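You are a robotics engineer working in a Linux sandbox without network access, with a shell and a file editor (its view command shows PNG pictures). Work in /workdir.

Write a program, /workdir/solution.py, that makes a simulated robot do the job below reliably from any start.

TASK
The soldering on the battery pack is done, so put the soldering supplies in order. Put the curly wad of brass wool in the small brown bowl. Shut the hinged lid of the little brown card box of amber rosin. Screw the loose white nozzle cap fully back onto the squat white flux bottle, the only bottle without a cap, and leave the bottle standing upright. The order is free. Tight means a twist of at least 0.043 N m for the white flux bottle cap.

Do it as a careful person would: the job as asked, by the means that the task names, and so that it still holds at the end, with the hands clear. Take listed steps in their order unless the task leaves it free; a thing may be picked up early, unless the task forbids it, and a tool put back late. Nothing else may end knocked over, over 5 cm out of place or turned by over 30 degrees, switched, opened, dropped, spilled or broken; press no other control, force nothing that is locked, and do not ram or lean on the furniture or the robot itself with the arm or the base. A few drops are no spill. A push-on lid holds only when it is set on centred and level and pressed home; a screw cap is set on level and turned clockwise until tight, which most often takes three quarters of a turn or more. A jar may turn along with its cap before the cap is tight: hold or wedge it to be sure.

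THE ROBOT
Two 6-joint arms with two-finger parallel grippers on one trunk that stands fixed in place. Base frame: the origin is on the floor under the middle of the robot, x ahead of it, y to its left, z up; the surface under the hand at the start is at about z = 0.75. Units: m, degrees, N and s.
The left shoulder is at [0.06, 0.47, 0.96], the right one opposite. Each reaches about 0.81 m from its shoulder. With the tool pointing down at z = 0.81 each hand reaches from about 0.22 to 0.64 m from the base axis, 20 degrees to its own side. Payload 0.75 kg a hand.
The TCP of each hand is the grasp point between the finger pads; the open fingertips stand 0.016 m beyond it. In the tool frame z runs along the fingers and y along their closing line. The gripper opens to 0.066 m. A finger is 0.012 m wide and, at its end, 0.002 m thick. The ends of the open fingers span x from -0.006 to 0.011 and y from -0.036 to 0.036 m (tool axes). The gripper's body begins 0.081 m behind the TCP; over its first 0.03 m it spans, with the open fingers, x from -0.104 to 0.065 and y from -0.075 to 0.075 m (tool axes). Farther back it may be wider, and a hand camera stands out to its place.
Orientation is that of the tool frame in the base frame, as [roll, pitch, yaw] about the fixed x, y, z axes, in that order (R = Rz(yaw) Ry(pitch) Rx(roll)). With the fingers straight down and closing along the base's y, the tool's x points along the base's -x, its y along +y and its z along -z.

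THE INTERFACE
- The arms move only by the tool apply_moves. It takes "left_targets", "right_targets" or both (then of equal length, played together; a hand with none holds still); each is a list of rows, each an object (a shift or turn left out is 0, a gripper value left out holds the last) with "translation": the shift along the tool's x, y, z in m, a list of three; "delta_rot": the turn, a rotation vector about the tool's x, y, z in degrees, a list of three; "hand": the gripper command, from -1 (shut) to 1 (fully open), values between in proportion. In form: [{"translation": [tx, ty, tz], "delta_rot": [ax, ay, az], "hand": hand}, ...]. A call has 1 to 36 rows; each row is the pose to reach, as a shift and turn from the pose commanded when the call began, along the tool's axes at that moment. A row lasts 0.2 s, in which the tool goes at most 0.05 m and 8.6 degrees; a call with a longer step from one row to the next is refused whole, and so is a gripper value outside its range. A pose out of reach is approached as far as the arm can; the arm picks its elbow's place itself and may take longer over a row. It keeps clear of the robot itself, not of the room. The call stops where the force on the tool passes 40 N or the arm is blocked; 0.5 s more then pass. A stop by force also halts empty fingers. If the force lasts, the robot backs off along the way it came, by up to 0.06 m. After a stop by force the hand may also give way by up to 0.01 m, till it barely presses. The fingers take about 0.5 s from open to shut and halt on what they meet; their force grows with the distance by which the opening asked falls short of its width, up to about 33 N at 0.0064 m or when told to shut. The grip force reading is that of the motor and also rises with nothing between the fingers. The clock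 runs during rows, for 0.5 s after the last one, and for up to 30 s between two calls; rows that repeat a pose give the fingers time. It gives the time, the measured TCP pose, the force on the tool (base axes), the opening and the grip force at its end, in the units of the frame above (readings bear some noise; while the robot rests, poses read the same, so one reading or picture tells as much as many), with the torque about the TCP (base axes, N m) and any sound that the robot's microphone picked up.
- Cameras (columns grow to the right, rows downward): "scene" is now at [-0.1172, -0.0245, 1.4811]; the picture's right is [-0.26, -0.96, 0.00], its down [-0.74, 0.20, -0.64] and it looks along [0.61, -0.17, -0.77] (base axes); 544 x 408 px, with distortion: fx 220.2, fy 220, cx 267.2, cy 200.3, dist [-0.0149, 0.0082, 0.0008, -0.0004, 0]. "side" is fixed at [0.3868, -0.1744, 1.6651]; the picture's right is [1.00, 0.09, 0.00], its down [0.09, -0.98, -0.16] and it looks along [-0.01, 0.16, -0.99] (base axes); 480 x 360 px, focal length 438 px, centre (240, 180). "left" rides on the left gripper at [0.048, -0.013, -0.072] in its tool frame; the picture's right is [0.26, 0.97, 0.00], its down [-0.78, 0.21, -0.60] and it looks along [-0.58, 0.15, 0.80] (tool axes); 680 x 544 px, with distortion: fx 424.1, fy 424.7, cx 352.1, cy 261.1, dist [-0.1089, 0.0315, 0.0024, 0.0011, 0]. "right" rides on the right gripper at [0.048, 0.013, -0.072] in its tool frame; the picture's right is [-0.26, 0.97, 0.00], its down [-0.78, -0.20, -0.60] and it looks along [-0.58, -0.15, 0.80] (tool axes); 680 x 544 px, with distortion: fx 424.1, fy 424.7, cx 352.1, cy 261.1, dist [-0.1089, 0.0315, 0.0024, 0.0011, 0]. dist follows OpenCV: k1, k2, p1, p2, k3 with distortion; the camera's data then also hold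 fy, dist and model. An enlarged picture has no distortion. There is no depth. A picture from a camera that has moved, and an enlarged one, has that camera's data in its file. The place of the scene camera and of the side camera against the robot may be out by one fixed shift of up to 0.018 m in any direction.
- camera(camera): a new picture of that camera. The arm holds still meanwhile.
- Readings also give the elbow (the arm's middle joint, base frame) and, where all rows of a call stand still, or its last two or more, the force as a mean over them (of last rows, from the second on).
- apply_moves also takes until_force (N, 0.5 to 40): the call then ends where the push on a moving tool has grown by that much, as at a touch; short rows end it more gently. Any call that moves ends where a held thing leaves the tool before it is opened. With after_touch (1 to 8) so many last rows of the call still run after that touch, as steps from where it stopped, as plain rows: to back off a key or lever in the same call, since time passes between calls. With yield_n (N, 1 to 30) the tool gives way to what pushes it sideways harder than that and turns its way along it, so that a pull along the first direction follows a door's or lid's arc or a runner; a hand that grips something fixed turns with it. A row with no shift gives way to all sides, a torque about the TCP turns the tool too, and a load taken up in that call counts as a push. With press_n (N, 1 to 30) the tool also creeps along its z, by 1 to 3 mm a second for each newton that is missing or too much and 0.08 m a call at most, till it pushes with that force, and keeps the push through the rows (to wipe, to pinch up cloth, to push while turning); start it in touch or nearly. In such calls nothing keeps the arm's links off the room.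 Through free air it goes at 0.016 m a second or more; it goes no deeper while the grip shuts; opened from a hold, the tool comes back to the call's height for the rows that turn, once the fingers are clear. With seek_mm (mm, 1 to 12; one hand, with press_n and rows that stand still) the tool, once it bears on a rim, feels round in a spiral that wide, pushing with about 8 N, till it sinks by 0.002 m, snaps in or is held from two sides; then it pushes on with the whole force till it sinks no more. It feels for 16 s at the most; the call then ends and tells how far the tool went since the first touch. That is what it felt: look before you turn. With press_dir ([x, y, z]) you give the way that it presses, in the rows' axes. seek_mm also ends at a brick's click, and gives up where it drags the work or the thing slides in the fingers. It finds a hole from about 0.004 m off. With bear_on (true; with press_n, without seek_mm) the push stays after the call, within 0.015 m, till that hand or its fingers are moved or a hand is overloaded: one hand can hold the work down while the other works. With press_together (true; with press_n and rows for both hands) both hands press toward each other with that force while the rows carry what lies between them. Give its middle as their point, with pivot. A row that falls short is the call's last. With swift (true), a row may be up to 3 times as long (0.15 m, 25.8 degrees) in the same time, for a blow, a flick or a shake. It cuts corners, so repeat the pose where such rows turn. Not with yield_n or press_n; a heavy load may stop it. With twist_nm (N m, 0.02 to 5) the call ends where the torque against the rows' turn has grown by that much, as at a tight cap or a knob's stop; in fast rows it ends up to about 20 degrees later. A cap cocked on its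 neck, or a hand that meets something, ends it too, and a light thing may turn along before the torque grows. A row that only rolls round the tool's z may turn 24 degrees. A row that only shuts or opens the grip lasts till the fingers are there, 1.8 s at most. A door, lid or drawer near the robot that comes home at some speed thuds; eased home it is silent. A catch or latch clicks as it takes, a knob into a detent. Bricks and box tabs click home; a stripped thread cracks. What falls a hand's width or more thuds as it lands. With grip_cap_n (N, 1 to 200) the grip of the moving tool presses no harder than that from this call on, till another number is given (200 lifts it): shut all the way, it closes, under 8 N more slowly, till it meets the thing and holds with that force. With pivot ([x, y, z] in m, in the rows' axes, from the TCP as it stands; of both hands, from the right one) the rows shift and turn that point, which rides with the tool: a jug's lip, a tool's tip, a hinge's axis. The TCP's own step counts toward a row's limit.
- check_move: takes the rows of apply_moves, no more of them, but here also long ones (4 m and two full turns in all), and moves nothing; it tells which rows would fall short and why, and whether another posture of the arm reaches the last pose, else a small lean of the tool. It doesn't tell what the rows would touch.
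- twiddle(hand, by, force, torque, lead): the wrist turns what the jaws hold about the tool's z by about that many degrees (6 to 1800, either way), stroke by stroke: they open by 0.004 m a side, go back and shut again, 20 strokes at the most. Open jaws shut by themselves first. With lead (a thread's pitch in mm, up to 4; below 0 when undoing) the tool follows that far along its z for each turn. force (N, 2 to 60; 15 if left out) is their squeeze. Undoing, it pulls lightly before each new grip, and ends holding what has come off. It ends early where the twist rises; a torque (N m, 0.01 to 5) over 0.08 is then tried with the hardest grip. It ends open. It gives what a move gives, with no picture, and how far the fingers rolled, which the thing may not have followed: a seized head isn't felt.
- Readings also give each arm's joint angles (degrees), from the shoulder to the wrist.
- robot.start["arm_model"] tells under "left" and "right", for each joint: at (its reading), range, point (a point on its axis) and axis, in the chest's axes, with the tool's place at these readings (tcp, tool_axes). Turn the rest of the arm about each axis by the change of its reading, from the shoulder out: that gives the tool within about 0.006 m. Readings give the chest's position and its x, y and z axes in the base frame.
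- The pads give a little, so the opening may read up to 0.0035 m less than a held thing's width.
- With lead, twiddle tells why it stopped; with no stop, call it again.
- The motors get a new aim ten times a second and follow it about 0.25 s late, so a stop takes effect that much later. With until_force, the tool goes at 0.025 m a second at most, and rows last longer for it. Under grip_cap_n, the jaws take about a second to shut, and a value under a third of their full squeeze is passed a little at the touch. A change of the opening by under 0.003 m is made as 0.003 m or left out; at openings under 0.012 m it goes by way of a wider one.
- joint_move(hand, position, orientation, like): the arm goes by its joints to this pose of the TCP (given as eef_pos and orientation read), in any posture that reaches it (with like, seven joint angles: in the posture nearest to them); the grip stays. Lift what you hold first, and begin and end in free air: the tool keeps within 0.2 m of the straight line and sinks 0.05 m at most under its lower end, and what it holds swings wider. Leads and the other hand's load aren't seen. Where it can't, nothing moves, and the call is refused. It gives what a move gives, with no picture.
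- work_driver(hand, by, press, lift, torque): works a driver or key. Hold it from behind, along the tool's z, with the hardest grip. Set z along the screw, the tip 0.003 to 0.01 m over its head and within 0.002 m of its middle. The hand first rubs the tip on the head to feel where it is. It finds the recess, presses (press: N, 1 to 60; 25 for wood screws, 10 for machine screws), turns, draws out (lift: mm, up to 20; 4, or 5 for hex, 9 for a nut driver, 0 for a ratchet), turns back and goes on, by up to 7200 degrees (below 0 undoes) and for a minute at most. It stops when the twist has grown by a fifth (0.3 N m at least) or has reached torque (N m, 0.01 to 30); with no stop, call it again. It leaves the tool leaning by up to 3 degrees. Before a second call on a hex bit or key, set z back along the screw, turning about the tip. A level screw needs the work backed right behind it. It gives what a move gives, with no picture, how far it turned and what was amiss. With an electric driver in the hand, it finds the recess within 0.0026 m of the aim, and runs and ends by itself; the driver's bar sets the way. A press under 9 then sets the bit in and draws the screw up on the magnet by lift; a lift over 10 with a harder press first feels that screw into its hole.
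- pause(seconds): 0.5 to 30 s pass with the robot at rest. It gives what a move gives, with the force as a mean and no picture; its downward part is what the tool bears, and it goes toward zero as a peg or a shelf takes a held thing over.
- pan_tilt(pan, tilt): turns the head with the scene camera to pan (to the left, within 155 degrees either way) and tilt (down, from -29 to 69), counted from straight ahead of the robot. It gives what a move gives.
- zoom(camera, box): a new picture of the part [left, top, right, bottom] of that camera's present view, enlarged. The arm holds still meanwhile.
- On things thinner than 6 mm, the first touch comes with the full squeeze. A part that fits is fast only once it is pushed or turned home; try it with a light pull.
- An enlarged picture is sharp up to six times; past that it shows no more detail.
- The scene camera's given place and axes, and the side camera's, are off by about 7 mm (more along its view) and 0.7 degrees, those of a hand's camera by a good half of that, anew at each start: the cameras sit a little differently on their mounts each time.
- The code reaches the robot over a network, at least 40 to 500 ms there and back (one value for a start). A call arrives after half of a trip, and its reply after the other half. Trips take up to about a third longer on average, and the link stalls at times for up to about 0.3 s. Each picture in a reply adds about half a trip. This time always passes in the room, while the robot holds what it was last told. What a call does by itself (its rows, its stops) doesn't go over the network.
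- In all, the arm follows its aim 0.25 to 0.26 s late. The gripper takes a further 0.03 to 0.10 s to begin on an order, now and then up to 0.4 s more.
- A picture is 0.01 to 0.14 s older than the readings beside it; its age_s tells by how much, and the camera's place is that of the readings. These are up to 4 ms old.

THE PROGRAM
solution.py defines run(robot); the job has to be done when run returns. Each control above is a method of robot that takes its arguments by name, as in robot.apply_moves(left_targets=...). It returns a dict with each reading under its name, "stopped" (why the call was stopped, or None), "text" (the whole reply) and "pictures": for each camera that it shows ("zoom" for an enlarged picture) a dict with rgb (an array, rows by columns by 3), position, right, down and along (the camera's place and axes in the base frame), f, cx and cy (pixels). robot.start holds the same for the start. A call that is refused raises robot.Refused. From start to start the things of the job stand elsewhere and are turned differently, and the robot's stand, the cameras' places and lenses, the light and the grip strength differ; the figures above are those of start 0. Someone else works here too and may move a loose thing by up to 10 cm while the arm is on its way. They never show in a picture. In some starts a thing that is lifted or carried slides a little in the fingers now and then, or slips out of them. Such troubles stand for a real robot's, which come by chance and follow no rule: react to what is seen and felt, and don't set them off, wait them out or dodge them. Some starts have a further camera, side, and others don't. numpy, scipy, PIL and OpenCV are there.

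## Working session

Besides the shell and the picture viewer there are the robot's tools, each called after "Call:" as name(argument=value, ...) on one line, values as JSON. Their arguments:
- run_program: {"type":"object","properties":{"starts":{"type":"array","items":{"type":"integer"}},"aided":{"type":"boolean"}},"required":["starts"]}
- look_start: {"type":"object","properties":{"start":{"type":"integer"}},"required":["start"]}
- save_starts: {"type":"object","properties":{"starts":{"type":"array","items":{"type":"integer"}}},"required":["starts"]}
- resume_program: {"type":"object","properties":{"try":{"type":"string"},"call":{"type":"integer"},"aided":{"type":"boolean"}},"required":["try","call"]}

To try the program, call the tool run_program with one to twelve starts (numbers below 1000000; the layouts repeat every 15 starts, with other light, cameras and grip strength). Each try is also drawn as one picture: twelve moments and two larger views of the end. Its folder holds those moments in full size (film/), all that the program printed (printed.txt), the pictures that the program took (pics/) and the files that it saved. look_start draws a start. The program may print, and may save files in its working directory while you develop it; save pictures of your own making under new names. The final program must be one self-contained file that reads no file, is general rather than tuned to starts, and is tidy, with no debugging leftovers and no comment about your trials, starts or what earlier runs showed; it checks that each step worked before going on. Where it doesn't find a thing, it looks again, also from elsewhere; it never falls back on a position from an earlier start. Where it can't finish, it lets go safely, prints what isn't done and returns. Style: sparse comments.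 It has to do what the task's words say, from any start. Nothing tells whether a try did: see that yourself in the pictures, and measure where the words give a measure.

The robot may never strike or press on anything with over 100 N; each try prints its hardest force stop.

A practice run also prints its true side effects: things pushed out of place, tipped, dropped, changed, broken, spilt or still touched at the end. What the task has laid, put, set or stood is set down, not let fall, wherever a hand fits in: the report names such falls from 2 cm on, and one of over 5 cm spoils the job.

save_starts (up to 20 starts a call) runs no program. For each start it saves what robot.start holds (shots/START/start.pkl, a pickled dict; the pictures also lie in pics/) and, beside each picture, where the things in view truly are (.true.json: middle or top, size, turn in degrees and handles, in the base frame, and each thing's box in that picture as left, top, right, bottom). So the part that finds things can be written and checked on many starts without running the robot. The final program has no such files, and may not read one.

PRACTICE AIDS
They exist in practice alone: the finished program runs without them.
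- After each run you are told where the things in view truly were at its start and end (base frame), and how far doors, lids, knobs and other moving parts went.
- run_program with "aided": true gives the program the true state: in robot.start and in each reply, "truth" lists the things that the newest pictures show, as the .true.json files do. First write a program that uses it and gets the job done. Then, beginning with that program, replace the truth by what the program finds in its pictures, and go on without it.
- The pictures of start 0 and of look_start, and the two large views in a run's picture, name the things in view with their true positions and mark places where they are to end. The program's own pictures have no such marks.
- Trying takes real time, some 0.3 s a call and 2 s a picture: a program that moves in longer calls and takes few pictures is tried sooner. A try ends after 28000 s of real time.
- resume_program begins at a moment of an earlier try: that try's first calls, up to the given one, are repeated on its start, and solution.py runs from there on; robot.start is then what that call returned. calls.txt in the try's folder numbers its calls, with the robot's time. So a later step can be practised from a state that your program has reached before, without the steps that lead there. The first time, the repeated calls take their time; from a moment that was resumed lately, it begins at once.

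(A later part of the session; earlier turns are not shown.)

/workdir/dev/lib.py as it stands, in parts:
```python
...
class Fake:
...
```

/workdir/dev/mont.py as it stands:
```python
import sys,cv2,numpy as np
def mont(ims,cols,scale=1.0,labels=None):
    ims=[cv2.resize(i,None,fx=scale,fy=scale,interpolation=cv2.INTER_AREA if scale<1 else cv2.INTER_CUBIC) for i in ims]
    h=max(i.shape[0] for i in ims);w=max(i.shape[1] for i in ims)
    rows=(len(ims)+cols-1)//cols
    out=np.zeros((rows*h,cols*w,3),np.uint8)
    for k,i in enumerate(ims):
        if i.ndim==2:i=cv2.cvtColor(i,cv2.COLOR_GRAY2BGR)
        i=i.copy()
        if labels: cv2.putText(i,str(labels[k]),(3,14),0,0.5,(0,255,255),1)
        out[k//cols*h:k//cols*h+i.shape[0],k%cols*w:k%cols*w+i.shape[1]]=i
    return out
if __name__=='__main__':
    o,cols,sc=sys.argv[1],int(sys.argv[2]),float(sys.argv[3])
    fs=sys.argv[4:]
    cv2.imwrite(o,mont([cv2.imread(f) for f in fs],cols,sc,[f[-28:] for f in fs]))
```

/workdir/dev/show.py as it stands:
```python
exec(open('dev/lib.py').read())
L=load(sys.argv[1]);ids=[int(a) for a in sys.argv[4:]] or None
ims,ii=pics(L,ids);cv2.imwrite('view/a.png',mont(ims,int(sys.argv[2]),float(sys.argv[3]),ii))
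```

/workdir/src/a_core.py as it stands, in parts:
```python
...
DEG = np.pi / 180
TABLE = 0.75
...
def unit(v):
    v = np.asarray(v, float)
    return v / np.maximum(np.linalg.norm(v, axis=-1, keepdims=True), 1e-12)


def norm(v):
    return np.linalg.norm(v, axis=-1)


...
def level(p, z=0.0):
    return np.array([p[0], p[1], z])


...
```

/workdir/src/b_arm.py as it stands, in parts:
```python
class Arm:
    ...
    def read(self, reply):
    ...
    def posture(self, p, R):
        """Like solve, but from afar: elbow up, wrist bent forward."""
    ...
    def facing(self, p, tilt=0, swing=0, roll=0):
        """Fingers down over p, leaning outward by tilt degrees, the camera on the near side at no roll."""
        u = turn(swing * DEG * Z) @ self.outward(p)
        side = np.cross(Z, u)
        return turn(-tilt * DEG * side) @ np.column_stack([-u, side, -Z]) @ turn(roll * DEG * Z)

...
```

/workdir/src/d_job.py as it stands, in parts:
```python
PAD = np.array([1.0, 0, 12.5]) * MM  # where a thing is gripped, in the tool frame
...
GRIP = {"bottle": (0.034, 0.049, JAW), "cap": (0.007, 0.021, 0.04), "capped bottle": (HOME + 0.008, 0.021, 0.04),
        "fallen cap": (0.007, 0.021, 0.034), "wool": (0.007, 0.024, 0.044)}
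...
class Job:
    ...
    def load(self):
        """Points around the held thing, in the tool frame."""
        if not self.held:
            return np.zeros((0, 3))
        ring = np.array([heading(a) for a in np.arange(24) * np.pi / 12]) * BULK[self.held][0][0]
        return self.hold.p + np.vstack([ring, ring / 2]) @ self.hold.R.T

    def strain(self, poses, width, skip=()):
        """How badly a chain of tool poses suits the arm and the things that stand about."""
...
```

```bash
cd /workdir && cat > dev/cow.py <<'E'
import pickle,glob,sys,re,numpy as np
for d in sorted(sum((glob.glob('runs/'+a) for a in sys.argv[1:]),[])):
    try:L=pickle.load(open(d+'/log.pkl','rb'))
    except Exception: continue
    last={};o=[];held=-1
    for i,(n,kw,r) in enumerate(L):
        if r.get('right_gripper_force',0)>8 and .004<r.get('right_grip_width',0):held=i
        for t in r.get('truth',[]):
            if 'centre' not in t:continue
            c=np.array(t['centre']);nm=t['name']
            if nm in last and np.linalg.norm((c-last[nm][1])[:2])>.025 and (last[nm][0]>held or not any(k in nm for k in('flux','wool'))):o.append(f'[{last[nm][0]}-{i}] {nm} {last[nm][1][:2]}->{c[:2]}')
            last[nm]=(i,c)
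    if o:print(d[5:],*o)
E
python3 dev/cow.py '01[7-9]*' '02[0-8]*'
```

```text
018_start1 [24-44] case screw [0.647 0.094]->[0.626 0.143] [44-44] case screw [0.626 0.143]->[0.647 0.086] [57-58] case screw [0.645 0.109]->[0.649 0.079] [58-59] case screw [0.645 0.109]->[0.649 0.079] [59-60] case screw [0.645 0.109]->[0.649 0.079] [60-61] case screw [0.645 0.109]->[0.649 0.079] [61-62] case screw [0.645 0.109]->[0.649 0.079] [62-74] case screw [0.645 0.109]->[0.649 0.079]
018_start2 [44-44] case screw [0.626 0.093]->[0.647 0.036] [57-58] case screw [0.645 0.059]->[0.648 0.029] [58-59] case screw [0.645 0.059]->[0.648 0.029] [59-60] case screw [0.645 0.059]->[0.648 0.029] [60-61] case screw [0.645 0.059]->[0.648 0.029] [61-62] case screw [0.645 0.059]->[0.648 0.029] [62-63] case screw [0.645 0.059]->[0.648 0.029] [63-75] case screw [0.645 0.059]->[0.648 0.029]
018_start4 [18-19] brass wool wad [ 0.443 -0.08 ]->[ 0.39  -0.059] [61-61] case screw [0.631 0.077]->[0.628 0.108] [61-72] case screw [0.628 0.108]->[0.649 0.079] [74-75] case screw [0.645 0.109]->[0.649 0.079] [75-76] case screw [0.645 0.109]->[0.649 0.079] [76-77] case screw [0.645 0.109]->[0.649 0.079] [77-78] case screw [0.645 0.109]->[0.649 0.079] [78-79] case screw [0.645 0.109]->[0.649 0.079] [79-80] case screw [0.645 0.109]->[0.649 0.079] [80-92] case screw [0.645 0.109]->[0.649 0.079]
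018_start5 [23-23] case screw [0.63 0.1 ]->[0.649 0.079] [23-23] case screw [0.647 0.086]->[0.628 0.108] [24-24] case screw [0.63 0.1 ]->[0.649 0.079] [24-24] case screw [0.647 0.086]->[0.628 0.108] [24-25] case screw [0.647 0.094]->[0.611 0.076] [25-25] case screw [0.631 0.077]->[0.611 0.099] [25-25] case screw [0.63 0.1 ]->[0.649 0.079] [25-26] case screw [0.649 0.079]->[0.611 0.076] [26-26] case screw [0.631 0.077]->[0.611 0.099] [26-26] case screw [0.63 0.1 ]->[0.649 0.079] [63-63] case screw [0.631 0.077]->[0.628 0.108] [74-74] case screw [0.649 0.079]->[0.63 0.1 ] [75-75] case screw [0.649 0.079]->[0.63 0.1 ] [76-76] case screw [0.649 0.079]->[0.63 0.1 ] [77-77] case screw [0.649 0.079]->[0.63 0.1 ] [78-78] case screw [0.649 0.079]->[0.63 0.1 ] [79-79] case screw [0.649 0.079]->[0.63 0.1 ] [80-80] case screw [0.649 0.079]->[0.63 0.1 ] [81-81] case screw [0.649 0.079]->[0.63 0.1 ] [82-82] case screw [0.649 0.079]->[0.63 0.1 ]
018_start7 [23-23] case screw [0.63 0.1 ]->[0.649 0.079] [24-24] case screw [0.63 0.1 ]->[0.649 0.079] [24-25] case screw [0.645 0.109]->[0.611 0.076] [25-25] case screw [0.631 0.077]->[0.611 0.099] [25-25] case screw [0.63 0.1 ]->[0.649 0.079] [25-26] case screw [0.649 0.079]->[0.611 0.076] [26-26] case screw [0.631 0.077]->[0.611 0.099] [26-26] case screw [0.63 0.1 ]->[0.649 0.079] [60-60] case screw [0.628 0.108]->[0.631 0.077] [95-96] case screw [0.63 0.1 ]->[0.649 0.079] [96-97] case screw [0.63 0.1 ]->[0.649 0.079] [100-101] case screw [0.63 0.1 ]->[0.649 0.079]
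019_start1 [25-54] case screw [0.647 0.094]->[0.626 0.143] [54-54] case screw [0.626 0.143]->[0.647 0.086] [65-66] case screw [0.645 0.109]->[0.649 0.079] [66-67] case screw [0.645 0.109]->[0.649 0.079] [67-68] case screw [0.645 0.109]->[0.649 0.079] [68-69] case screw [0.645 0.109]->[0.649 0.079] [69-70] case screw [0.645 0.109]->[0.649 0.079] [70-71] case screw [0.645 0.109]->[0.649 0.079] [71-72] case screw [0.645 0.109]->[0.649 0.079] [72-73] case screw [0.645 0.109]->[0.649 0.079] [73-85] case screw [0.645 0.109]->[0.649 0.079]
019_start3 [44-44] case screw [0.631 0.078]->[0.628 0.108] [59-60] case screw [0.628 0.108]->[0.631 0.078] [60-61] case screw [0.628 0.108]->[0.612 0.084] [61-61] case screw [0.63  0.085]->[0.61  0.107] [61-61] case screw [0.61  0.107]->[0.631 0.093] [62-62] case screw [0.63  0.085]->[0.61  0.107] [62-62] case screw [0.61  0.107]->[0.631 0.093] [83-83] case screw [0.648 0.079]->[0.61  0.107] [84-84] case screw [0.648 0.079]->[0.61  0.107] [109-109] case screw [0.611 0.099]->[0.647 0.094] [110-110] case screw [0.611 0.099]->[0.647 0.094] [110-111] case screw [0.647 0.094]->[0.612 0.091] [111-111] case screw [0.631 0.093]->[0.61  0.107] [111-112] case screw [0.647 0.094]->[0.612 0.091] [112-112] case screw [0.631 0.093]->[0.61  0.107] [112-112] case screw [0.647 0.086]->[0.628 0.108] [113-113] case screw [0.631 0.093]->[0.61  0.107] [113-113] case screw [0.647 0.086]->[0.628 0.108] [132-133] white flux bottle [ 0.557 -0.043]->[ 0.606 -0.095] [113-133] case screw [0.628 0.108]->[0.644 0.144] [133-134] case screw [0.644 0.152]->[0.645 0.109]
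019_start5 [46-46] case screw [0.628 0.108]->[0.649 0.079] [47-47] case screw [0.628 0.108]->[0.649 0.079] [47-48] case screw [0.649 0.079]->[0.612 0.084] [48-48] case screw [0.611 0.099]->[0.631 0.077] [48-48] case screw [0.63  0.085]->[0.61  0.106] [49-49] case screw [0.611 0.099]->[0.631 0.077] [49-49] case screw [0.63  0.085]->[0.61  0.106] [59-59] case screw [0.63 0.1 ]->[0.649 0.079] [59-59] case screw [0.649 0.079]->[0.628 0.108] [59-60] case screw [0.628 0.108]->[0.631 0.077] [60-60] case screw [0.63 0.1 ]->[0.649 0.079] [60-60] case screw [0.649 0.079]->[0.628 0.108] [60-61] case screw [0.628 0.108]->[0.612 0.084] [61-61] case screw [0.611 0.099]->[0.631 0.077] [61-61] case screw [0.63  0.085]->[0.61  0.106] [62-62] case screw [0.611 0.099]->[0.631 0.077] [62-62] case screw [0.63  0.085]->[0.61  0.106] [63-69] case screw [0.61  0.106]->[0.63  0.085] [73-73] case screw [0.628 0.108]->[0.649 0.079] [74-74] case screw [0.628 0.108]->[0.649 0.079] [74-75] case screw [0.649 0.079]->[0.612 0.084] [75-75] case screw [0.611 0.099]->[0.631 0.077] [75-75] case screw [0.63  0.085]->[0.61  0.106] [76-76] case screw [0.611 0.099]->[0.631 0.077] [76-76] case screw [0.63  0.085]->[0.61  0.106] [87-87] case screw [0.628 0.108]->[0.649 0.079] [88-88] case screw [0.628 0.108]->[0.649 0.079] [88-89] case screw [0.649 0.079]->[0.612 0.084] [89-89] case screw [0.611 0.099]->[0.631 0.077] [89-89] case screw [0.63  0.085]->[0.61  0.106] [90-90] case screw [0.611 0.099]->[0.631 0.077] [90-90] case screw [0.63  0.085]->[0.61  0.106] [100-100] case screw [0.63 0.1 ]->[0.649 0.079] [100-100] case screw [0.649 0.079]->[0.628 0.108] [100-101] case screw [0.628 0.108]->[0.631 0.077] [101-101] case screw [0.63 0.1 ]->[0.649 0.079] [101-101] case screw [0.649 0.079]->[0.628 0.108] [101-102] case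 screw [0.628 0.108]->[0.612 0.084] [102-102] case screw [0.611 0.099]->[0.631 0.077] [102-102] case screw [0.63  0.085]->[0.61  0.106] [103-103] case screw [0.611 0.099]->[0.631 0.077] [103-103] case screw [0.63  0.085]->[0.61  0.106] [104-110] case screw [0.61  0.106]->[0.63  0.085] [113-113] case screw [0.63 0.1 ]->[0.649 0.079] [113-113] case screw [0.649 0.079]->[0.628 0.108] [113-114] case screw [0.628 0.108]->[0.631 0.077] [114-114] case screw [0.63 0.1 ]->[0.649 0.079] [114-114] case screw [0.649 0.079]->[0.628 0.108] [114-115] case screw [0.628 0.108]->[0.612 0.084] [115-115] case screw [0.611 0.099]->[0.631 0.077] [115-115] case screw [0.63  0.085]->[0.61  0.106] [116-116] case screw [0.611 0.099]->[0.631 0.077] [116-116] case screw [0.63  0.085]->[0.61  0.106] [117-126] case screw [0.61  0.106]->[0.63  0.085] [130-130] case screw [0.628 0.108]->[0.649 0.079] [131-131] case screw [0.628 0.108]->[0.649 0.079] [131-132] case screw [0.649 0.079]->[0.612 0.084] [132-132] case screw [0.611 0.099]->[0.631 0.077] [132-132] case screw [0.63  0.085]->[0.61  0.106] [133-133] case screw [0.611 0.099]->[0.631 0.077] [133-133] case screw [0.63  0.085]->[0.61  0.106] [142-142] case screw [0.631 0.077]->[0.628 0.108] [153-153] case screw [0.649 0.079]->[0.63 0.1 ] [154-154] case screw [0.649 0.079]->[0.63 0.1 ] [155-155] case screw [0.649 0.079]->[0.63 0.1 ] [156-156] case screw [0.649 0.079]->[0.63 0.1 ] [157-157] case screw [0.649 0.079]->[0.63 0.1 ] [158-158] case screw [0.649 0.079]->[0.63 0.1 ] [159-159] case screw [0.649 0.079]->[0.63 0.1 ] [160-160] case screw [0.649 0.079]->[0.63 0.1 ] [161-161] case screw [0.649 0.079]->[0.63 0.1 ] [162-162] case screw [0.649 0.079]->[0.63 0.1 ]
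019_start6 [33-34] white flux bottle [ 0.603 -0.054]->[ 0.568 -0.076] [34-35] case screw [0.695 0.109]->[0.699 0.079] [35-36] white flux bottle [ 0.549 -0.087]->[ 0.526 -0.101] [35-36] case screw [0.695 0.109]->[0.699 0.079] [41-42] brown scrap bowl [ 0.563 -0.26 ]->[ 0.584 -0.343] [66-67] case screw [0.695 0.109]->[0.699 0.079] [67-68] case screw [0.695 0.109]->[0.699 0.079] [68-68] case screw [0.695 0.109]->[0.658 0.149] [68-69] case screw [0.658 0.149]->[0.699 0.079] [69-69] case screw [0.695 0.109]->[0.658 0.149] [75-76] brass wool wad [ 0.656 -0.195]->[ 0.669 -0.162] [69-82] case screw [0.658 0.149]->[0.68  0.085] [82-82] case screw [0.681 0.077]->[0.678 0.108] [92-92] case screw [0.681 0.077]->[0.678 0.108] [92-103] case screw [0.678 0.108]->[0.699 0.079] [103-104] case screw [0.695 0.109]->[0.699 0.079] [104-105] case screw [0.695 0.109]->[0.699 0.079] [105-129] case screw [0.695 0.109]->[0.699 0.079]
019_start8 [45-46] case screw [0.626 0.12 ]->[0.612 0.084] [46-47] case screw [0.61  0.126]->[0.612 0.084] [47-64] case screw [0.61  0.126]->[0.631 0.093] [65-66] case screw [0.626 0.12 ]->[0.631 0.093] [66-67] case screw [0.626 0.12 ]->[0.612 0.084] [67-68] case screw [0.61  0.126]->[0.612 0.084] [68-85] case screw [0.61  0.126]->[0.631 0.093] [86-87] case screw [0.626 0.12 ]->[0.631 0.093] [87-88] case screw [0.626 0.12 ]->[0.612 0.084] [88-89] case screw [0.61  0.126]->[0.612 0.084] [89-106] case screw [0.61  0.126]->[0.631 0.093] [107-108] case screw [0.626 0.12 ]->[0.631 0.093] [108-109] case screw [0.626 0.12 ]->[0.612 0.084] [109-110] case screw [0.61  0.126]->[0.612 0.084] [110-127] case screw [0.61  0.126]->[0.631 0.093] [128-129] case screw [0.626 0.12 ]->[0.631 0.093] [129-130] case screw [0.626 0.12 ]->[0.612 0.084] [130-131] case screw [0.61  0.126]->[0.612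 0.084] [131-148] case screw [0.61  0.126]->[0.631 0.093] [149-150] case screw [0.626 0.12 ]->[0.631 0.093] [150-151] case screw [0.626 0.12 ]->[0.612 0.084] [151-152] case screw [0.61  0.126]->[0.612 0.084] [152-172] case screw [0.61  0.126]->[0.631 0.093] [173-174] case screw [0.626 0.12 ]->[0.631 0.093] [174-175] case screw [0.626 0.12 ]->[0.612 0.084] [175-176] case screw [0.61  0.126]->[0.612 0.084] [176-196] case screw [0.61  0.126]->[0.612 0.084] [196-197] case screw [0.61  0.126]->[0.612 0.084] [197-214] case screw [0.61  0.126]->[0.631 0.093] [215-216] case screw [0.626 0.12 ]->[0.631 0.093] [216-217] case screw [0.626 0.12 ]->[0.612 0.084] [217-218] case screw [0.61  0.126]->[0.612 0.084] [218-235] case screw [0.61  0.126]->[0.631 0.093] [236-237] case screw [0.626 0.12 ]->[0.631 0.093] [237-238] case screw [0.626 0.12 ]->[0.612 0.084] [238-239] case screw [0.609 0.134]->[0.612 0.084] [239-256] case screw [0.609 0.134]->[0.63 0.1 ] [258-259] case screw [0.626 0.12 ]->[0.612 0.084] [259-260] case screw [0.61  0.126]->[0.612 0.084] [260-277] case screw [0.61  0.126]->[0.631 0.093] [278-279] case screw [0.626 0.12 ]->[0.631 0.093] [279-280] case screw [0.626 0.12 ]->[0.612 0.084] [280-281] case screw [0.61  0.126]->[0.612 0.084] [281-294] case screw [0.61  0.126]->[0.644 0.144] [294-295] case screw [0.644 0.152]->[0.645 0.109] [295-295] case screw [0.645 0.109]->[0.644 0.152] [295-296] case screw [0.644 0.152]->[0.645 0.109] [296-296] case screw [0.645 0.109]->[0.644 0.152]
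020_start10 [15-16] case screw [0.644 0.202]->[0.612 0.141] [16-16] case screw [0.61  0.157]->[0.647 0.144] [16-17] case screw [0.647 0.144]->[0.612 0.141] [17-17] case screw [0.61  0.157]->[0.647 0.144] [17-18] case screw [0.647 0.144]->[0.612 0.141] [18-18] case screw [0.631 0.143]->[0.61  0.157] [19-19] case screw [0.631 0.143]->[0.61  0.157] [76-99] case screw [0.612 0.141]->[0.644 0.194]
020_start11 [14-15] white flux bottle [ 0.574 -0.044]->[ 0.642 -0.059] [33-34] brass wool wad [ 0.485 -0.122]->[ 0.552 -0.317] [57-58] case screw [0.697 0.094]->[0.662 0.091] [73-73] case screw [0.681 0.077]->[0.678 0.108] [73-89] case screw [0.678 0.108]->[0.697 0.086] [91-92] case screw [0.695 0.121]->[0.697 0.086] [92-93] case screw [0.695 0.121]->[0.697 0.086] [93-94] case screw [0.695 0.121]->[0.697 0.086] [94-95] case screw [0.695 0.121]->[0.697 0.086] [95-96] case screw [0.695 0.121]->[0.697 0.086] [96-109] case screw [0.695 0.121]->[0.697 0.086]
020_start12 [15-16] case screw [0.645 0.059]->[0.611 0.049] [16-17] case screw [0.647 0.036]->[0.611 0.049] [17-18] case screw [0.647 0.036]->[0.611 0.049] [65-86] case screw [0.612 0.034]->[0.644 0.094]
020_start13 [89-90] case screw [0.647 0.086]->[0.612 0.084] [90-90] case screw [0.612 0.091]->[0.648 0.079] [90-91] case screw [0.648 0.079]->[0.612 0.084] [91-91] case screw [0.612 0.091]->[0.648 0.079] [98-98] case screw [0.63  0.085]->[0.61  0.107] [98-98] case screw [0.61  0.107]->[0.631 0.093] [99-99] case screw [0.63  0.085]->[0.61  0.107] [99-99] case screw [0.61  0.107]->[0.631 0.093] [105-105] case screw [0.631 0.078]->[0.628 0.108]
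020_start14 [15-16] case screw [0.695 0.121]->[0.662 0.091] [19-20] case screw [0.66  0.106]->[0.697 0.094] [32-52] case screw [0.697 0.094]->[0.662 0.091] [57-57] case screw [0.662 0.091]->[0.697 0.094] [73-73] case screw [0.678 0.108]->[0.681 0.077] [88-89] white flux bottle [ 0.603 -0.043]->[ 0.637 -0.097] [94-95] case screw [0.695 0.121]->[0.697 0.094] [95-96] case screw [0.695 0.121]->[0.697 0.094] [96-97] case screw [0.695 0.121]->[0.697 0.094] [97-98] case screw [0.695 0.121]->[0.697 0.094] [98-99] case screw [0.695 0.121]->[0.697 0.094] [99-100] case screw [0.695 0.121]->[0.697 0.094] [100-112] case screw [0.695 0.121]->[0.697 0.094]
020_start6 [15-16] case screw [0.695 0.109]->[0.662 0.091] [16-16] case screw [0.661 0.099]->[0.699 0.079] [16-17] case screw [0.695 0.109]->[0.662 0.091] [17-17] case screw [0.661 0.099]->[0.699 0.079] [17-18] case screw [0.697 0.101]->[0.662 0.091] [19-20] case screw [0.661 0.099]->[0.699 0.079] [33-34] case screw [0.695 0.109]->[0.699 0.079] [34-35] case screw [0.695 0.109]->[0.699 0.079] [35-36] case screw [0.695 0.109]->[0.699 0.079] [130-131] case screw [0.699 0.079]->[0.662 0.091] [131-131] case screw [0.662 0.091]->[0.699 0.079] [131-132] case screw [0.699 0.079]->[0.662 0.091] [132-132] case screw [0.662 0.091]->[0.699 0.079] [188-189] case screw [0.695 0.109]->[0.699 0.079] [189-190] case screw [0.695 0.109]->[0.699 0.079] [190-191] case screw [0.695 0.109]->[0.699 0.079] [191-192] case screw [0.695 0.109]->[0.699 0.079] [192-193] case screw [0.695 0.109]->[0.699 0.079] [193-194] case screw [0.695 0.109]->[0.699 0.079] [194-195] case screw [0.695 0.109]->[0.699 0.079] [195-196] case screw [0.695 0.109]->[0.699 0.079] [196-197] case screw [0.695 0.109]->[0.699 0.079] [197-209] case screw [0.695 0.109]->[0.699 0.079]
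020_start9 [20-30] case screw [0.698 0.079]->[0.662 0.091] [32-32] case screw [0.662 0.091]->[0.698 0.079] [33-33] case screw [0.681 0.093]->[0.66  0.107] [33-33] case screw [0.66  0.107]->[0.698 0.079] [34-34] case screw [0.681 0.093]->[0.66  0.107] [34-34] case screw [0.66  0.107]->[0.698 0.079] [34-70] case screw [0.698 0.079]->[0.662 0.091] [77-77] case screw [0.681 0.078]->[0.678 0.108] [77-93] case screw [0.678 0.108]->[0.698 0.079] [95-96] case screw [0.695 0.121]->[0.698 0.079] [96-97] case screw [0.695 0.121]->[0.698 0.079] [97-98] case screw [0.695 0.121]->[0.698 0.079] [98-99] case screw [0.695 0.121]->[0.698 0.079] [99-100] case screw [0.695 0.121]->[0.698 0.079] [100-112] case screw [0.695 0.121]->[0.698 0.079]
< truncated lines 18-39 >
...0.647 0.086]->[0.612 0.091] [282-283] case screw [0.647 0.086]->[0.61  0.106] [283-283] case screw [0.63 0.1 ]->[0.649 0.079] [283-284] case screw [0.649 0.079]->[0.61  0.106] [284-284] case screw [0.63 0.1 ]->[0.649 0.079] [284-293] case screw [0.649 0.079]->[0.611 0.099] [293-293] case screw [0.63 0.1 ]->[0.649 0.079] [293-294] case screw [0.647 0.086]->[0.611 0.099] [294-294] case screw [0.63 0.1 ]->[0.649 0.079] [294-294] case screw [0.649 0.079]->[0.628 0.108] [294-294] case screw [0.628 0.108]->[0.647 0.086]
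027_start120 [13-13] case screw [0.645 0.109]->[0.626 0.143] [13-14] case screw [0.626 0.143]->[0.63 0.1 ] [14-14] case screw [0.645 0.109]->[0.626 0.143] [14-15] case screw [0.625 0.15 ]->[0.612 0.084] [15-16] case screw [0.647 0.086]->[0.612 0.084] [16-17] case screw [0.647 0.086]->[0.612 0.084] [18-57] case screw [0.63  0.085]->[0.644 0.144] [57-146] case screw [0.644 0.152]->[0.63 0.1 ] [147-147] case screw [0.61  0.107]->[0.631 0.093] [148-148] case screw [0.61  0.107]->[0.631 0.093] [157-157] case screw [0.61  0.107]->[0.647 0.101] [157-158] case screw [0.645 0.109]->[0.612 0.084] [158-158] case screw [0.612 0.091]->[0.647 0.086] [158-159] case screw [0.647 0.094]->[0.612 0.084] [159-159] case screw [0.612 0.091]->[0.647 0.086] [159-177] case screw [0.647 0.094]->[0.612 0.091] [177-177] case screw [0.61  0.107]->[0.63  0.085] [178-178] case screw [0.61  0.107]->[0.63  0.085] [183-184] case screw [0.647 0.094]->[0.612 0.091] [184-185] case screw [0.647 0.094]->[0.612 0.091] [185-185] case screw [0.647 0.094]->[0.61  0.107] [185-185] case screw [0.61  0.107]->[0.647 0.101] [185-186] case screw [0.628 0.108]->[0.612 0.084] [186-186] case screw [0.612 0.091]->[0.647 0.086] [186-187] case screw [0.647 0.094]->[0.612 0.084] [187-187] case screw [0.612 0.091]->[0.647 0.086] [223-224] case screw [0.645 0.109]->[0.612 0.084] [224-224] case screw [0.612 0.091]->[0.647 0.086] [224-225] case screw [0.647 0.094]->[0.612 0.084] [225-225] case screw [0.612 0.091]->[0.647 0.086] [225-243] case screw [0.647 0.094]->[0.612 0.091] [243-243] case screw [0.61  0.107]->[0.63  0.085] [244-244] case screw [0.61  0.107]->[0.63  0.085] [249-250] case screw [0.647 0.094]->[0.612 0.091] [250-251] case screw [0.647 0.094]->[0.612 0.091] [251-251] case screw [0.647 0.094]->[0.61  0.107] [251-251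] case screw [0.61  0.107]->[0.647 0.101] [251-252] case screw [0.628 0.108]->[0.612 0.084] [252-252] case screw [0.612 0.091]->[0.647 0.086] [252-253] case screw [0.647 0.094]->[0.612 0.084] [253-253] case screw [0.612 0.091]->[0.647 0.086] [253-367] case screw [0.647 0.094]->[0.61  0.107] [367-367] case screw [0.61  0.107]->[0.631 0.093] [368-368] case screw [0.61  0.107]->[0.631 0.093] [377-377] case screw [0.61  0.107]->[0.647 0.101] [377-377] case screw [0.645 0.109]->[0.608 0.142] [377-378] case screw [0.608 0.142]->[0.612 0.084] [378-378] case screw [0.612 0.091]->[0.647 0.086] [378-379] case screw [0.647 0.094]->[0.612 0.084] [379-379] case screw [0.612 0.091]->[0.647 0.086] [379-397] case screw [0.647 0.094]->[0.612 0.091] [397-397] case screw [0.61  0.107]->[0.63  0.085] [398-398] case screw [0.61  0.107]->[0.63  0.085] [403-404] case screw [0.647 0.094]->[0.612 0.091] [404-405] case screw [0.647 0.094]->[0.612 0.091] [405-405] case screw [0.647 0.094]->[0.61  0.107] [405-405] case screw [0.61  0.107]->[0.647 0.101] [405-406] case screw [0.628 0.108]->[0.612 0.084] [406-406] case screw [0.612 0.091]->[0.647 0.086] [406-407] case screw [0.647 0.094]->[0.612 0.084] [407-407] case screw [0.612 0.091]->[0.647 0.086] [495-495] case screw [0.61  0.107]->[0.631 0.093] [496-496] case screw [0.61  0.107]->[0.631 0.093] [505-505] case screw [0.61  0.107]->[0.647 0.101] [505-505] case screw [0.645 0.109]->[0.608 0.142] [505-506] case screw [0.608 0.142]->[0.612 0.084] [506-506] case screw [0.612 0.091]->[0.647 0.086] [506-507] case screw [0.647 0.094]->[0.612 0.084] [507-507] case screw [0.612 0.091]->[0.647 0.086] [507-525] case screw [0.647 0.094]->[0.612 0.091] [525-525] case screw [0.61  0.107]->[0.63  0.085] [526-526] case screw [0.61  0.107]->[0.63  0.085] [531-532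] case screw [0.647 0.094]->[0.612 0.091] [532-533] case screw [0.647 0.094]->[0.612 0.091] [533-533] case screw [0.647 0.094]->[0.61  0.107] [533-534] case screw [0.647 0.101]->[0.612 0.084] [534-534] case screw [0.647 0.086]->[0.611 0.099] [534-535] case screw [0.647 0.094]->[0.612 0.084] [535-535] case screw [0.647 0.086]->[0.611 0.099] [535-557] case screw [0.647 0.094]->[0.61  0.107] [557-557] case screw [0.61  0.107]->[0.631 0.093] [558-558] case screw [0.61  0.107]->[0.631 0.093] [613-613] finished battery pack [ 0.35 -0.57]->[ 0.38 -0.7 ] [613-614] finished battery pack [ 0.38 -0.7 ]->[ 0.35 -0.57] [614-614] finished battery pack [ 0.35 -0.57]->[ 0.38 -0.7 ] [614-615] finished battery pack [ 0.38 -0.7 ]->[ 0.35 -0.57] [616-616] finished battery pack [ 0.35 -0.57]->[ 0.38 -0.7 ] [616-617] finished battery pack [ 0.38 -0.7 ]->[ 0.35 -0.57] [617-617] finished battery pack [ 0.35 -0.57]->[ 0.38 -0.7 ] [617-618] finished battery pack [ 0.38 -0.7 ]->[ 0.35 -0.57]
027_start122 [14-14] case screw [0.63 0.05]->[0.648 0.029] [14-14] case screw [0.647 0.036]->[0.628 0.058] [14-15] case screw [0.628 0.058]->[0.631 0.027] [15-15] case screw [0.63 0.05]->[0.648 0.029] [15-15] case screw [0.647 0.036]->[0.628 0.058] [15-16] case screw [0.628 0.058]->[0.631 0.027] [16-16] case screw [0.63 0.05]->[0.648 0.029] [17-17] case screw [0.63 0.05]->[0.648 0.029] [56-56] case screw [0.63 0.05]->[0.648 0.029] [57-57] case screw [0.63 0.05]->[0.648 0.029] [58-58] case screw [0.648 0.029]->[0.63 0.05] [59-59] case screw [0.648 0.029]->[0.63 0.05] [60-60] case screw [0.648 0.029]->[0.63 0.05] [61-61] case screw [0.648 0.029]->[0.63 0.05] [62-62] case screw [0.648 0.029]->[0.63 0.05] [63-63] case screw [0.648 0.029]->[0.63 0.05] [64-64] case screw [0.648 0.029]->[0.63 0.05] [65-65] case screw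 [0.648 0.029]->[0.63 0.05] [202-202] case screw [0.612 0.041]->[0.647 0.036] [203-203] case screw [0.612 0.041]->[0.647 0.036] [204-204] case screw [0.63  0.035]->[0.61  0.056] [205-205] case screw [0.61  0.056]->[0.63  0.035] [221-221] case screw [0.631 0.027]->[0.611 0.049] [222-222] case screw [0.631 0.027]->[0.611 0.049] [223-224] case screw [0.631 0.027]->[0.611 0.049] [224-224] case screw [0.61  0.056]->[0.63  0.035] [224-225] case screw [0.631 0.027]->[0.611 0.049] [225-225] case screw [0.61  0.056]->[0.63  0.035] [230-230] case screw [0.647 0.036]->[0.612 0.041] [231-231] case screw [0.647 0.036]->[0.612 0.041] [231-232] case screw [0.647 0.044]->[0.612 0.041] [232-232] case screw [0.631 0.027]->[0.611 0.049] [233-233] case screw [0.61  0.056]->[0.63  0.035]
027_start125 [14-15] case screw [0.645 0.109]->[0.649 0.079] [15-16] case screw [0.645 0.109]->[0.649 0.079] [16-17] case screw [0.645 0.109]->[0.649 0.079] [58-59] case screw [0.645 0.109]->[0.649 0.079] [59-60] case screw [0.645 0.109]->[0.649 0.079] [60-61] case screw [0.645 0.109]->[0.649 0.079] [61-62] case screw [0.645 0.109]->[0.649 0.079] [62-63] case screw [0.645 0.109]->[0.649 0.079] [63-64] case screw [0.645 0.109]->[0.649 0.079] [64-65] case screw [0.645 0.109]->[0.649 0.079] [65-77] case screw [0.645 0.109]->[0.649 0.079] [131-132] case screw [0.647 0.086]->[0.61  0.106] [132-132] case screw [0.63 0.1 ]->[0.649 0.079] [132-133] case screw [0.649 0.079]->[0.61  0.106] [133-133] case screw [0.63 0.1 ]->[0.649 0.079] [133-142] case screw [0.649 0.079]->[0.611 0.099] [142-142] case screw [0.63 0.1 ]->[0.649 0.079] [142-142] case screw [0.647 0.086]->[0.628 0.108] [143-143] case screw [0.63 0.1 ]->[0.649 0.079] [143-143] case screw [0.649 0.079]->[0.628 0.108] [143-143] case screw [0.628 0.108]->[0.647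 0.086] [164-164] case screw [0.63  0.085]->[0.61  0.106] [165-165] case screw [0.63  0.085]->[0.61  0.106] [165-169] case screw [0.628 0.108]->[0.649 0.079] [171-172] case screw [0.647 0.086]->[0.612 0.091] [172-172] case screw [0.649 0.079]->[0.61  0.106] [172-172] case screw [0.61  0.106]->[0.647 0.086] [172-173] case screw [0.647 0.086]->[0.612 0.091] [173-173] case screw [0.63 0.1 ]->[0.649 0.079] [291-292] case screw [0.647 0.086]->[0.61  0.106] [292-292] case screw [0.63 0.1 ]->[0.649 0.079] [292-293] case screw [0.649 0.079]->[0.61  0.106] [293-293] case screw [0.63 0.1 ]->[0.649 0.079] [293-302] case screw [0.649 0.079]->[0.611 0.099] [302-302] case screw [0.63 0.1 ]->[0.649 0.079] [302-302] case screw [0.647 0.086]->[0.628 0.108] [303-303] case screw [0.63 0.1 ]->[0.649 0.079] [303-303] case screw [0.649 0.079]->[0.628 0.108] [303-303] case screw [0.628 0.108]->[0.647 0.086] [324-324] case screw [0.63  0.085]->[0.61  0.106] [325-325] case screw [0.63  0.085]->[0.61  0.106] [325-329] case screw [0.628 0.108]->[0.649 0.079] [331-332] case screw [0.647 0.086]->[0.612 0.091] [332-332] case screw [0.649 0.079]->[0.61  0.106] [332-332] case screw [0.61  0.106]->[0.647 0.086] [332-333] case screw [0.647 0.086]->[0.612 0.091] [333-333] case screw [0.63 0.1 ]->[0.649 0.079]
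028_start135 [15-15] case screw [0.645 0.109]->[0.626 0.143] [15-16] case screw [0.644 0.144]->[0.612 0.091] [19-60] case screw [0.61  0.106]->[0.645 0.109] [60-61] case screw [0.645 0.109]->[0.61  0.106] [68-68] case screw [0.631 0.077]->[0.628 0.108] [68-83] case screw [0.628 0.108]->[0.644 0.144] [83-84] case screw [0.644 0.152]->[0.645 0.109]
028_start136 [15-16] case screw [0.647 0.101]->[0.612 0.091] [16-17] case screw [0.647 0.094]->[0.612 0.091] [17-18] case screw [0.647 0.094]->[0.612 0.091] [18-19] case screw [0.649 0.079]->[0.612 0.091] [28-29] white flux bottle [ 0.562 -0.047]->[ 0.61 -0.07] [29-29] case screw [0.63 0.1 ]->[0.649 0.079] [30-30] case screw [0.63 0.1 ]->[0.649 0.079] [31-31] case screw [0.63 0.1 ]->[0.649 0.079] [32-32] case screw [0.63 0.1 ]->[0.649 0.079] [60-61] case screw [0.647 0.086]->[0.61  0.106] [61-61] case screw [0.63 0.1 ]->[0.649 0.079] [61-62] case screw [0.649 0.079]->[0.61  0.106] [62-62] case screw [0.63 0.1 ]->[0.649 0.079] [68-83] case screw [0.628 0.108]->[0.649 0.079] [85-86] case screw [0.645 0.109]->[0.649 0.079] [86-87] case screw [0.645 0.109]->[0.649 0.079] [87-88] case screw [0.645 0.109]->[0.649 0.079] [88-89] case screw [0.645 0.109]->[0.649 0.079] [89-90] case screw [0.645 0.109]->[0.649 0.079] [90-102] case screw [0.645 0.109]->[0.649 0.079]
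028_start137 [15-16] case screw [0.645 0.059]->[0.648 0.029] [16-17] case screw [0.645 0.059]->[0.648 0.029] [17-56] case screw [0.645 0.059]->[0.648 0.029] [56-57] case screw [0.647 0.044]->[0.61  0.057] [57-57] case screw [0.61  0.077]->[0.648 0.029] [57-58] case screw [0.647 0.036]->[0.61  0.057] [58-58] case screw [0.61  0.077]->[0.648 0.029] [58-64] case screw [0.647 0.036]->[0.626 0.093] [64-64] case screw [0.626 0.093]->[0.647 0.036] [64-71] case screw [0.647 0.036]->[0.612 0.041] [72-79] case screw [0.612 0.041]->[0.648 0.029] [81-82] case screw [0.645 0.059]->[0.648 0.029] [82-83] case screw [0.645 0.059]->[0.648 0.029] [83-84] case screw [0.645 0.059]->[0.648 0.029] [84-85] case screw [0.645 0.059]->[0.648 0.029] [85-86] case screw [0.645 0.059]->[0.648 0.029] [86-87] case screw [0.645 0.059]->[0.648 0.029] [87-99] case screw [0.645 0.059]->[0.648 0.029]
028_start138 [15-16] case screw [0.645 0.109]->[0.649 0.079] [16-17] case screw [0.645 0.109]->[0.649 0.079] [17-18] case screw [0.645 0.109]->[0.649 0.079] [60-61] case screw [0.647 0.094]->[0.61  0.106] [61-61] case screw [0.63 0.1 ]->[0.649 0.079] [61-62] case screw [0.649 0.079]->[0.61  0.106] [62-62] case screw [0.63 0.1 ]->[0.649 0.079] [68-68] case screw [0.631 0.077]->[0.628 0.108] [68-83] case screw [0.628 0.108]->[0.649 0.079] [83-84] case screw [0.645 0.109]->[0.649 0.079] [84-85] case screw [0.645 0.109]->[0.649 0.079] [85-86] case screw [0.645 0.109]->[0.649 0.079] [86-87] case screw [0.645 0.109]->[0.649 0.079] [87-88] case screw [0.645 0.109]->[0.649 0.079] [88-89] case screw [0.645 0.109]->[0.649 0.079] [89-90] case screw [0.645 0.109]->[0.649 0.079] [90-91] case screw [0.645 0.109]->[0.649 0.079] [91-103] case screw [0.645 0.109]->[0.649 0.079]
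028_start139 [56-57] case screw [0.647 0.094]->[0.61  0.106] [64-64] case screw [0.631 0.077]->[0.628 0.108]
028_start140 [14-61] case screw [0.645 0.109]->[0.61  0.107] [61-61] case screw [0.61  0.107]->[0.631 0.093] [62-62] case screw [0.61  0.107]->[0.631 0.093] [68-68] case screw [0.628 0.108]->[0.631 0.078] [68-83] case screw [0.631 0.078]->[0.644 0.144]
028_start141 [15-16] case screw [0.695 0.109]->[0.662 0.091] [66-66] case screw [0.681 0.078]->[0.678 0.108] [66-82] case screw [0.678 0.108]->[0.694 0.144]
028_start142 [57-57] case screw [0.63 0.1 ]->[0.649 0.079] [58-58] case screw [0.63  0.085]->[0.61  0.106] [59-59] case screw [0.63  0.085]->[0.61  0.106] [65-65] case screw [0.631 0.077]->[0.628 0.108] [80-80] case screw [0.649 0.079]->[0.63 0.1 ] [81-81] case screw [0.649 0.079]->[0.63 0.1 ]
028_start143 [14-15] case screw [0.645 0.109]->[0.612 0.091] [15-16] case screw [0.647 0.094]->[0.612 0.091] [16-17] case screw [0.647 0.094]->[0.612 0.091] [17-18] case screw [0.647 0.086]->[0.612 0.091] [63-63] case screw [0.631 0.078]->[0.628 0.108] [63-78] case screw [0.628 0.108]->[0.648 0.079] [80-81] case screw [0.645 0.109]->[0.648 0.079] [81-82] case screw [0.645 0.109]->[0.648 0.079] [82-83] case screw [0.645 0.109]->[0.648 0.079] [83-84] case screw [0.645 0.109]->[0.648 0.079] [84-85] case screw [0.645 0.109]->[0.648 0.079] [85-86] case screw [0.645 0.109]->[0.648 0.079] [86-87] case screw [0.645 0.109]->[0.648 0.079] [87-99] case screw [0.645 0.109]->[0.648 0.079]
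028_start144 [15-16] case screw [0.694 0.152]->[0.662 0.084] [66-66] case screw [0.681 0.077]->[0.678 0.108] [66-82] case screw [0.678 0.108]->[0.694 0.144]
028_start145 [15-16] case screw [0.626 0.193]->[0.612 0.141] [16-16] case screw [0.61  0.157]->[0.647 0.144] [16-17] case screw [0.647 0.144]->[0.612 0.141] [17-17] case screw [0.61  0.157]->[0.647 0.144] [17-18] case screw [0.647 0.144]->[0.612 0.141] [18-18] case screw [0.631 0.143]->[0.61  0.157] [19-19] case screw [0.631 0.143]->[0.61  0.157] [19-20] case screw [0.61  0.157]->[0.628 0.178] [20-32] case screw [0.628 0.178]->[0.612 0.141]
028_start146 [64-64] case screw [0.681 0.077]->[0.678 0.108] [64-80] case screw [0.678 0.108]->[0.697 0.086] [82-83] case screw [0.695 0.121]->[0.697 0.086] [83-84] case screw [0.695 0.121]->[0.697 0.086] [84-85] case screw [0.695 0.121]->[0.697 0.086] [85-86] case screw [0.695 0.121]->[0.697 0.086] [86-87] case screw [0.695 0.121]->[0.697 0.086] [87-88] case screw [0.695 0.121]->[0.697 0.086] [88-100] case screw [0.695 0.121]->[0.697 0.086]
```

```bash
cd /workdir && sed -i "s/if 'centre' not in t:continue/if 'centre' not in t or not any(k in t['name'] for k in('white flux','wool','scrap bowl','rosin')):continue/" dev/cow.py && python3 dev/cow.py '02[0-8]*' | cut -c1-200 | head -20
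```

```text
020_start11 [14-15] white flux bottle [ 0.574 -0.044]->[ 0.642 -0.059] [33-34] brass wool wad [ 0.485 -0.122]->[ 0.552 -0.317]
020_start14 [88-89] white flux bottle [ 0.603 -0.043]->[ 0.637 -0.097]
021_start106 [13-14] white flux bottle [ 0.555 -0.043]->[ 0.621 -0.093]
021_start118 [18-19] white flux bottle [ 0.567 -0.058]->[ 0.586 -0.076] [19-20] white flux bottle [ 0.586 -0.076]->[ 0.615 -0.102]
022_start125 [28-29] brass wool wad [ 0.445 -0.048]->[ 0.408 -0.089]
022_start132 [25-26] brass wool wad [ 0.434 -0.117]->[ 0.468 -0.129]
022_start134 [13-14] white flux bottle [ 0.603 -0.043]->[ 0.546 -0.041]
025_start122 [115-116] white flux bottle [ 0.439 -0.111]->[ 0.467 -0.122] [116-117] white flux bottle [ 0.467 -0.122]->[ 0.517 -0.141]
026_start120 [26-27] brass wool wad [ 0.479 -0.039]->[ 0.459 -0.055] [27-28] brass wool wad [ 0.459 -0.055]->[ 0.436 -0.074] [28-29] brass wool wad [ 0.436 -0.074]->[ 0.413 -0.094]
028_start136 [28-29] white flux bottle [ 0.562 -0.047]->[ 0.61 -0.07]
```

```bash
cd /workdir && cat > dev/t21.py <<'E'
exec(open('dev/lib.py').read())
L=load('028_start141');job=Job(Fake(L));arm=job.arm
print(arm.shoulder)
for maxtilt in (61,80):
  for rho in (.70,.72,.74,.76,.78,.80):
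    p=level(arm.shoulder,TABLE)+rho*unit([.54,.42,0]);job.at={'bottle':p}
    height,_,width=GRIP['bottle'];back=.07-height+.02
    def grasp(R,behind=0.,above=0.):return p+height*Z-R@(PAD+behind*Z)+above*Z,R
    res=[]
    for tilt,swing in product(range(36,maxtilt,6),(-15,0,15)):
        R=arm.facing(p,tilt,swing,0);res.append((tilt/80+job.strain([grasp(R,back),grasp(R),grasp(R,above=.02)],width,['bottle']),tilt,swing))
    c,t,s=min(res)
    print(maxtilt,rho,p,round(c,1),t,s,arm.posture(*grasp(arm.facing(p,t,s)))/DEG if c<1e3 else '')
E
python3 dev/t21.py
```

```text
[ 0.06 -0.47  0.96]
61 0.7 [ 0.61 -0.04  0.75] 0.9 42 0 [37.87 58.09 56.66 -0.07 23.28  0.03]
61 0.72 [ 0.63 -0.03  0.75] 2.1 54 -15 [ 42.43  61.41  56.78 -59.65  18.31  70.11]
61 0.74 [ 0.64 -0.02  0.75] 24.7 54 -15 [ 42.27  66.66  45.81 -46.84  21.64  56.42]
61 0.76 [ 0.66 -0.    0.75] 73.3 60 0 [37.87 69.2  44.37 -0.22  6.47  0.19]
61 0.78 [0.68 0.01 0.75] inf 36 -15 
61 0.8 [0.69 0.02 0.75] inf 36 -15 
80 0.7 [ 0.61 -0.04  0.75] 0.9 42 0 [37.87 58.09 56.66 -0.07 23.28  0.03]
80 0.72 [ 0.63 -0.03  0.75] 2.1 54 -15 [ 42.43  61.41  56.78 -59.65  18.31  70.11]
80 0.74 [ 0.64 -0.02  0.75] 24.7 54 -15 [ 42.27  66.66  45.81 -46.84  21.64  56.42]
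80 0.76 [ 0.66 -0.    0.75] 48.1 66 -15 [ 42.86  71.57  43.5  -89.    18.21  97.34]
80 0.78 [0.68 0.01 0.75] 114.0 78 0 [  37.86   77.58   39.64 -179.92   15.17  179.89]
80 0.8 [0.69 0.02 0.75] inf 36 -15 
```

```bash
cd /workdir && python3 - <<'E'
import pickle,numpy as np,glob
L=pickle.load(open('runs/028_start136/log.pkl','rb'));seen={}
for n,kw,r in L:
    for t in r.get('truth',[]):
        if 'centre' in t and t['name'] not in seen:seen[t['name']]=t
for n,t in seen.items():
    c=t['centre']
    if .42<c[0]<.8 and -.4<c[1]<.13:print(n,c,t.get('size'),t.get('yaw'))
E
python3 dev/show.py 028_start136 2 0.8 11 13 >/dev/null 2>&1 || grep camera runs/028_start136/calls.txt | head -6
```

```text
brass wool wad [0.482, -0.034, 0.758] [0.056, 0.067, 0.016] 9.0
brown scrap bowl [0.54, -0.311, 0.764] [0.09, 0.09, 0.027] 156.0
rosin box lid [0.469, 0.07, 0.779] None None
white flux bottle [0.555, -0.043, 0.785] [0.049, 0.048, 0.07] 172.0
rosin box [0.45, 0.07, 0.757] [0.047, 0.027, 0.015] -90.0
aluminium heat sink [0.755, -0.305, 0.764] [0.08, 0.06, 0.028] -78.0
white flux bottle cap [0.54, -0.115, 0.768] [0.021, 0.021, 0.036] -90.0
plywood slat [0.559, 0.094, 0.752] [0.095, 0.042, 0.005] -90.0
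red test probe [0.564, 0.093, 0.759] [0.047, 0.011, 0.008] -94.0
glue gun trigger [0.694, -0.038, 0.763] None None
case screw [0.631, 0.093, 0.756] [0.006, 0.005, 0.013] -82.0
glue gun [0.693, -0.033, 0.763] [0.186, 0.101, 0.026] -98.0
screw tin [0.628, 0.114, 0.765] [0.088, 0.062, 0.03] -86.0
mint pen cup [0.755, -0.195, 0.796] [0.073, 0.073, 0.092] -90.0
5 6.7 s camera
8 9.6 s camera
12 17.7 s camera
16 27.5 s camera
20 38.4 s camera
23 42.9 s camera
```

```bash
cd /workdir && python3 dev/show.py 028_start136 2 0.9 12 16
```

```text
(no output)
```

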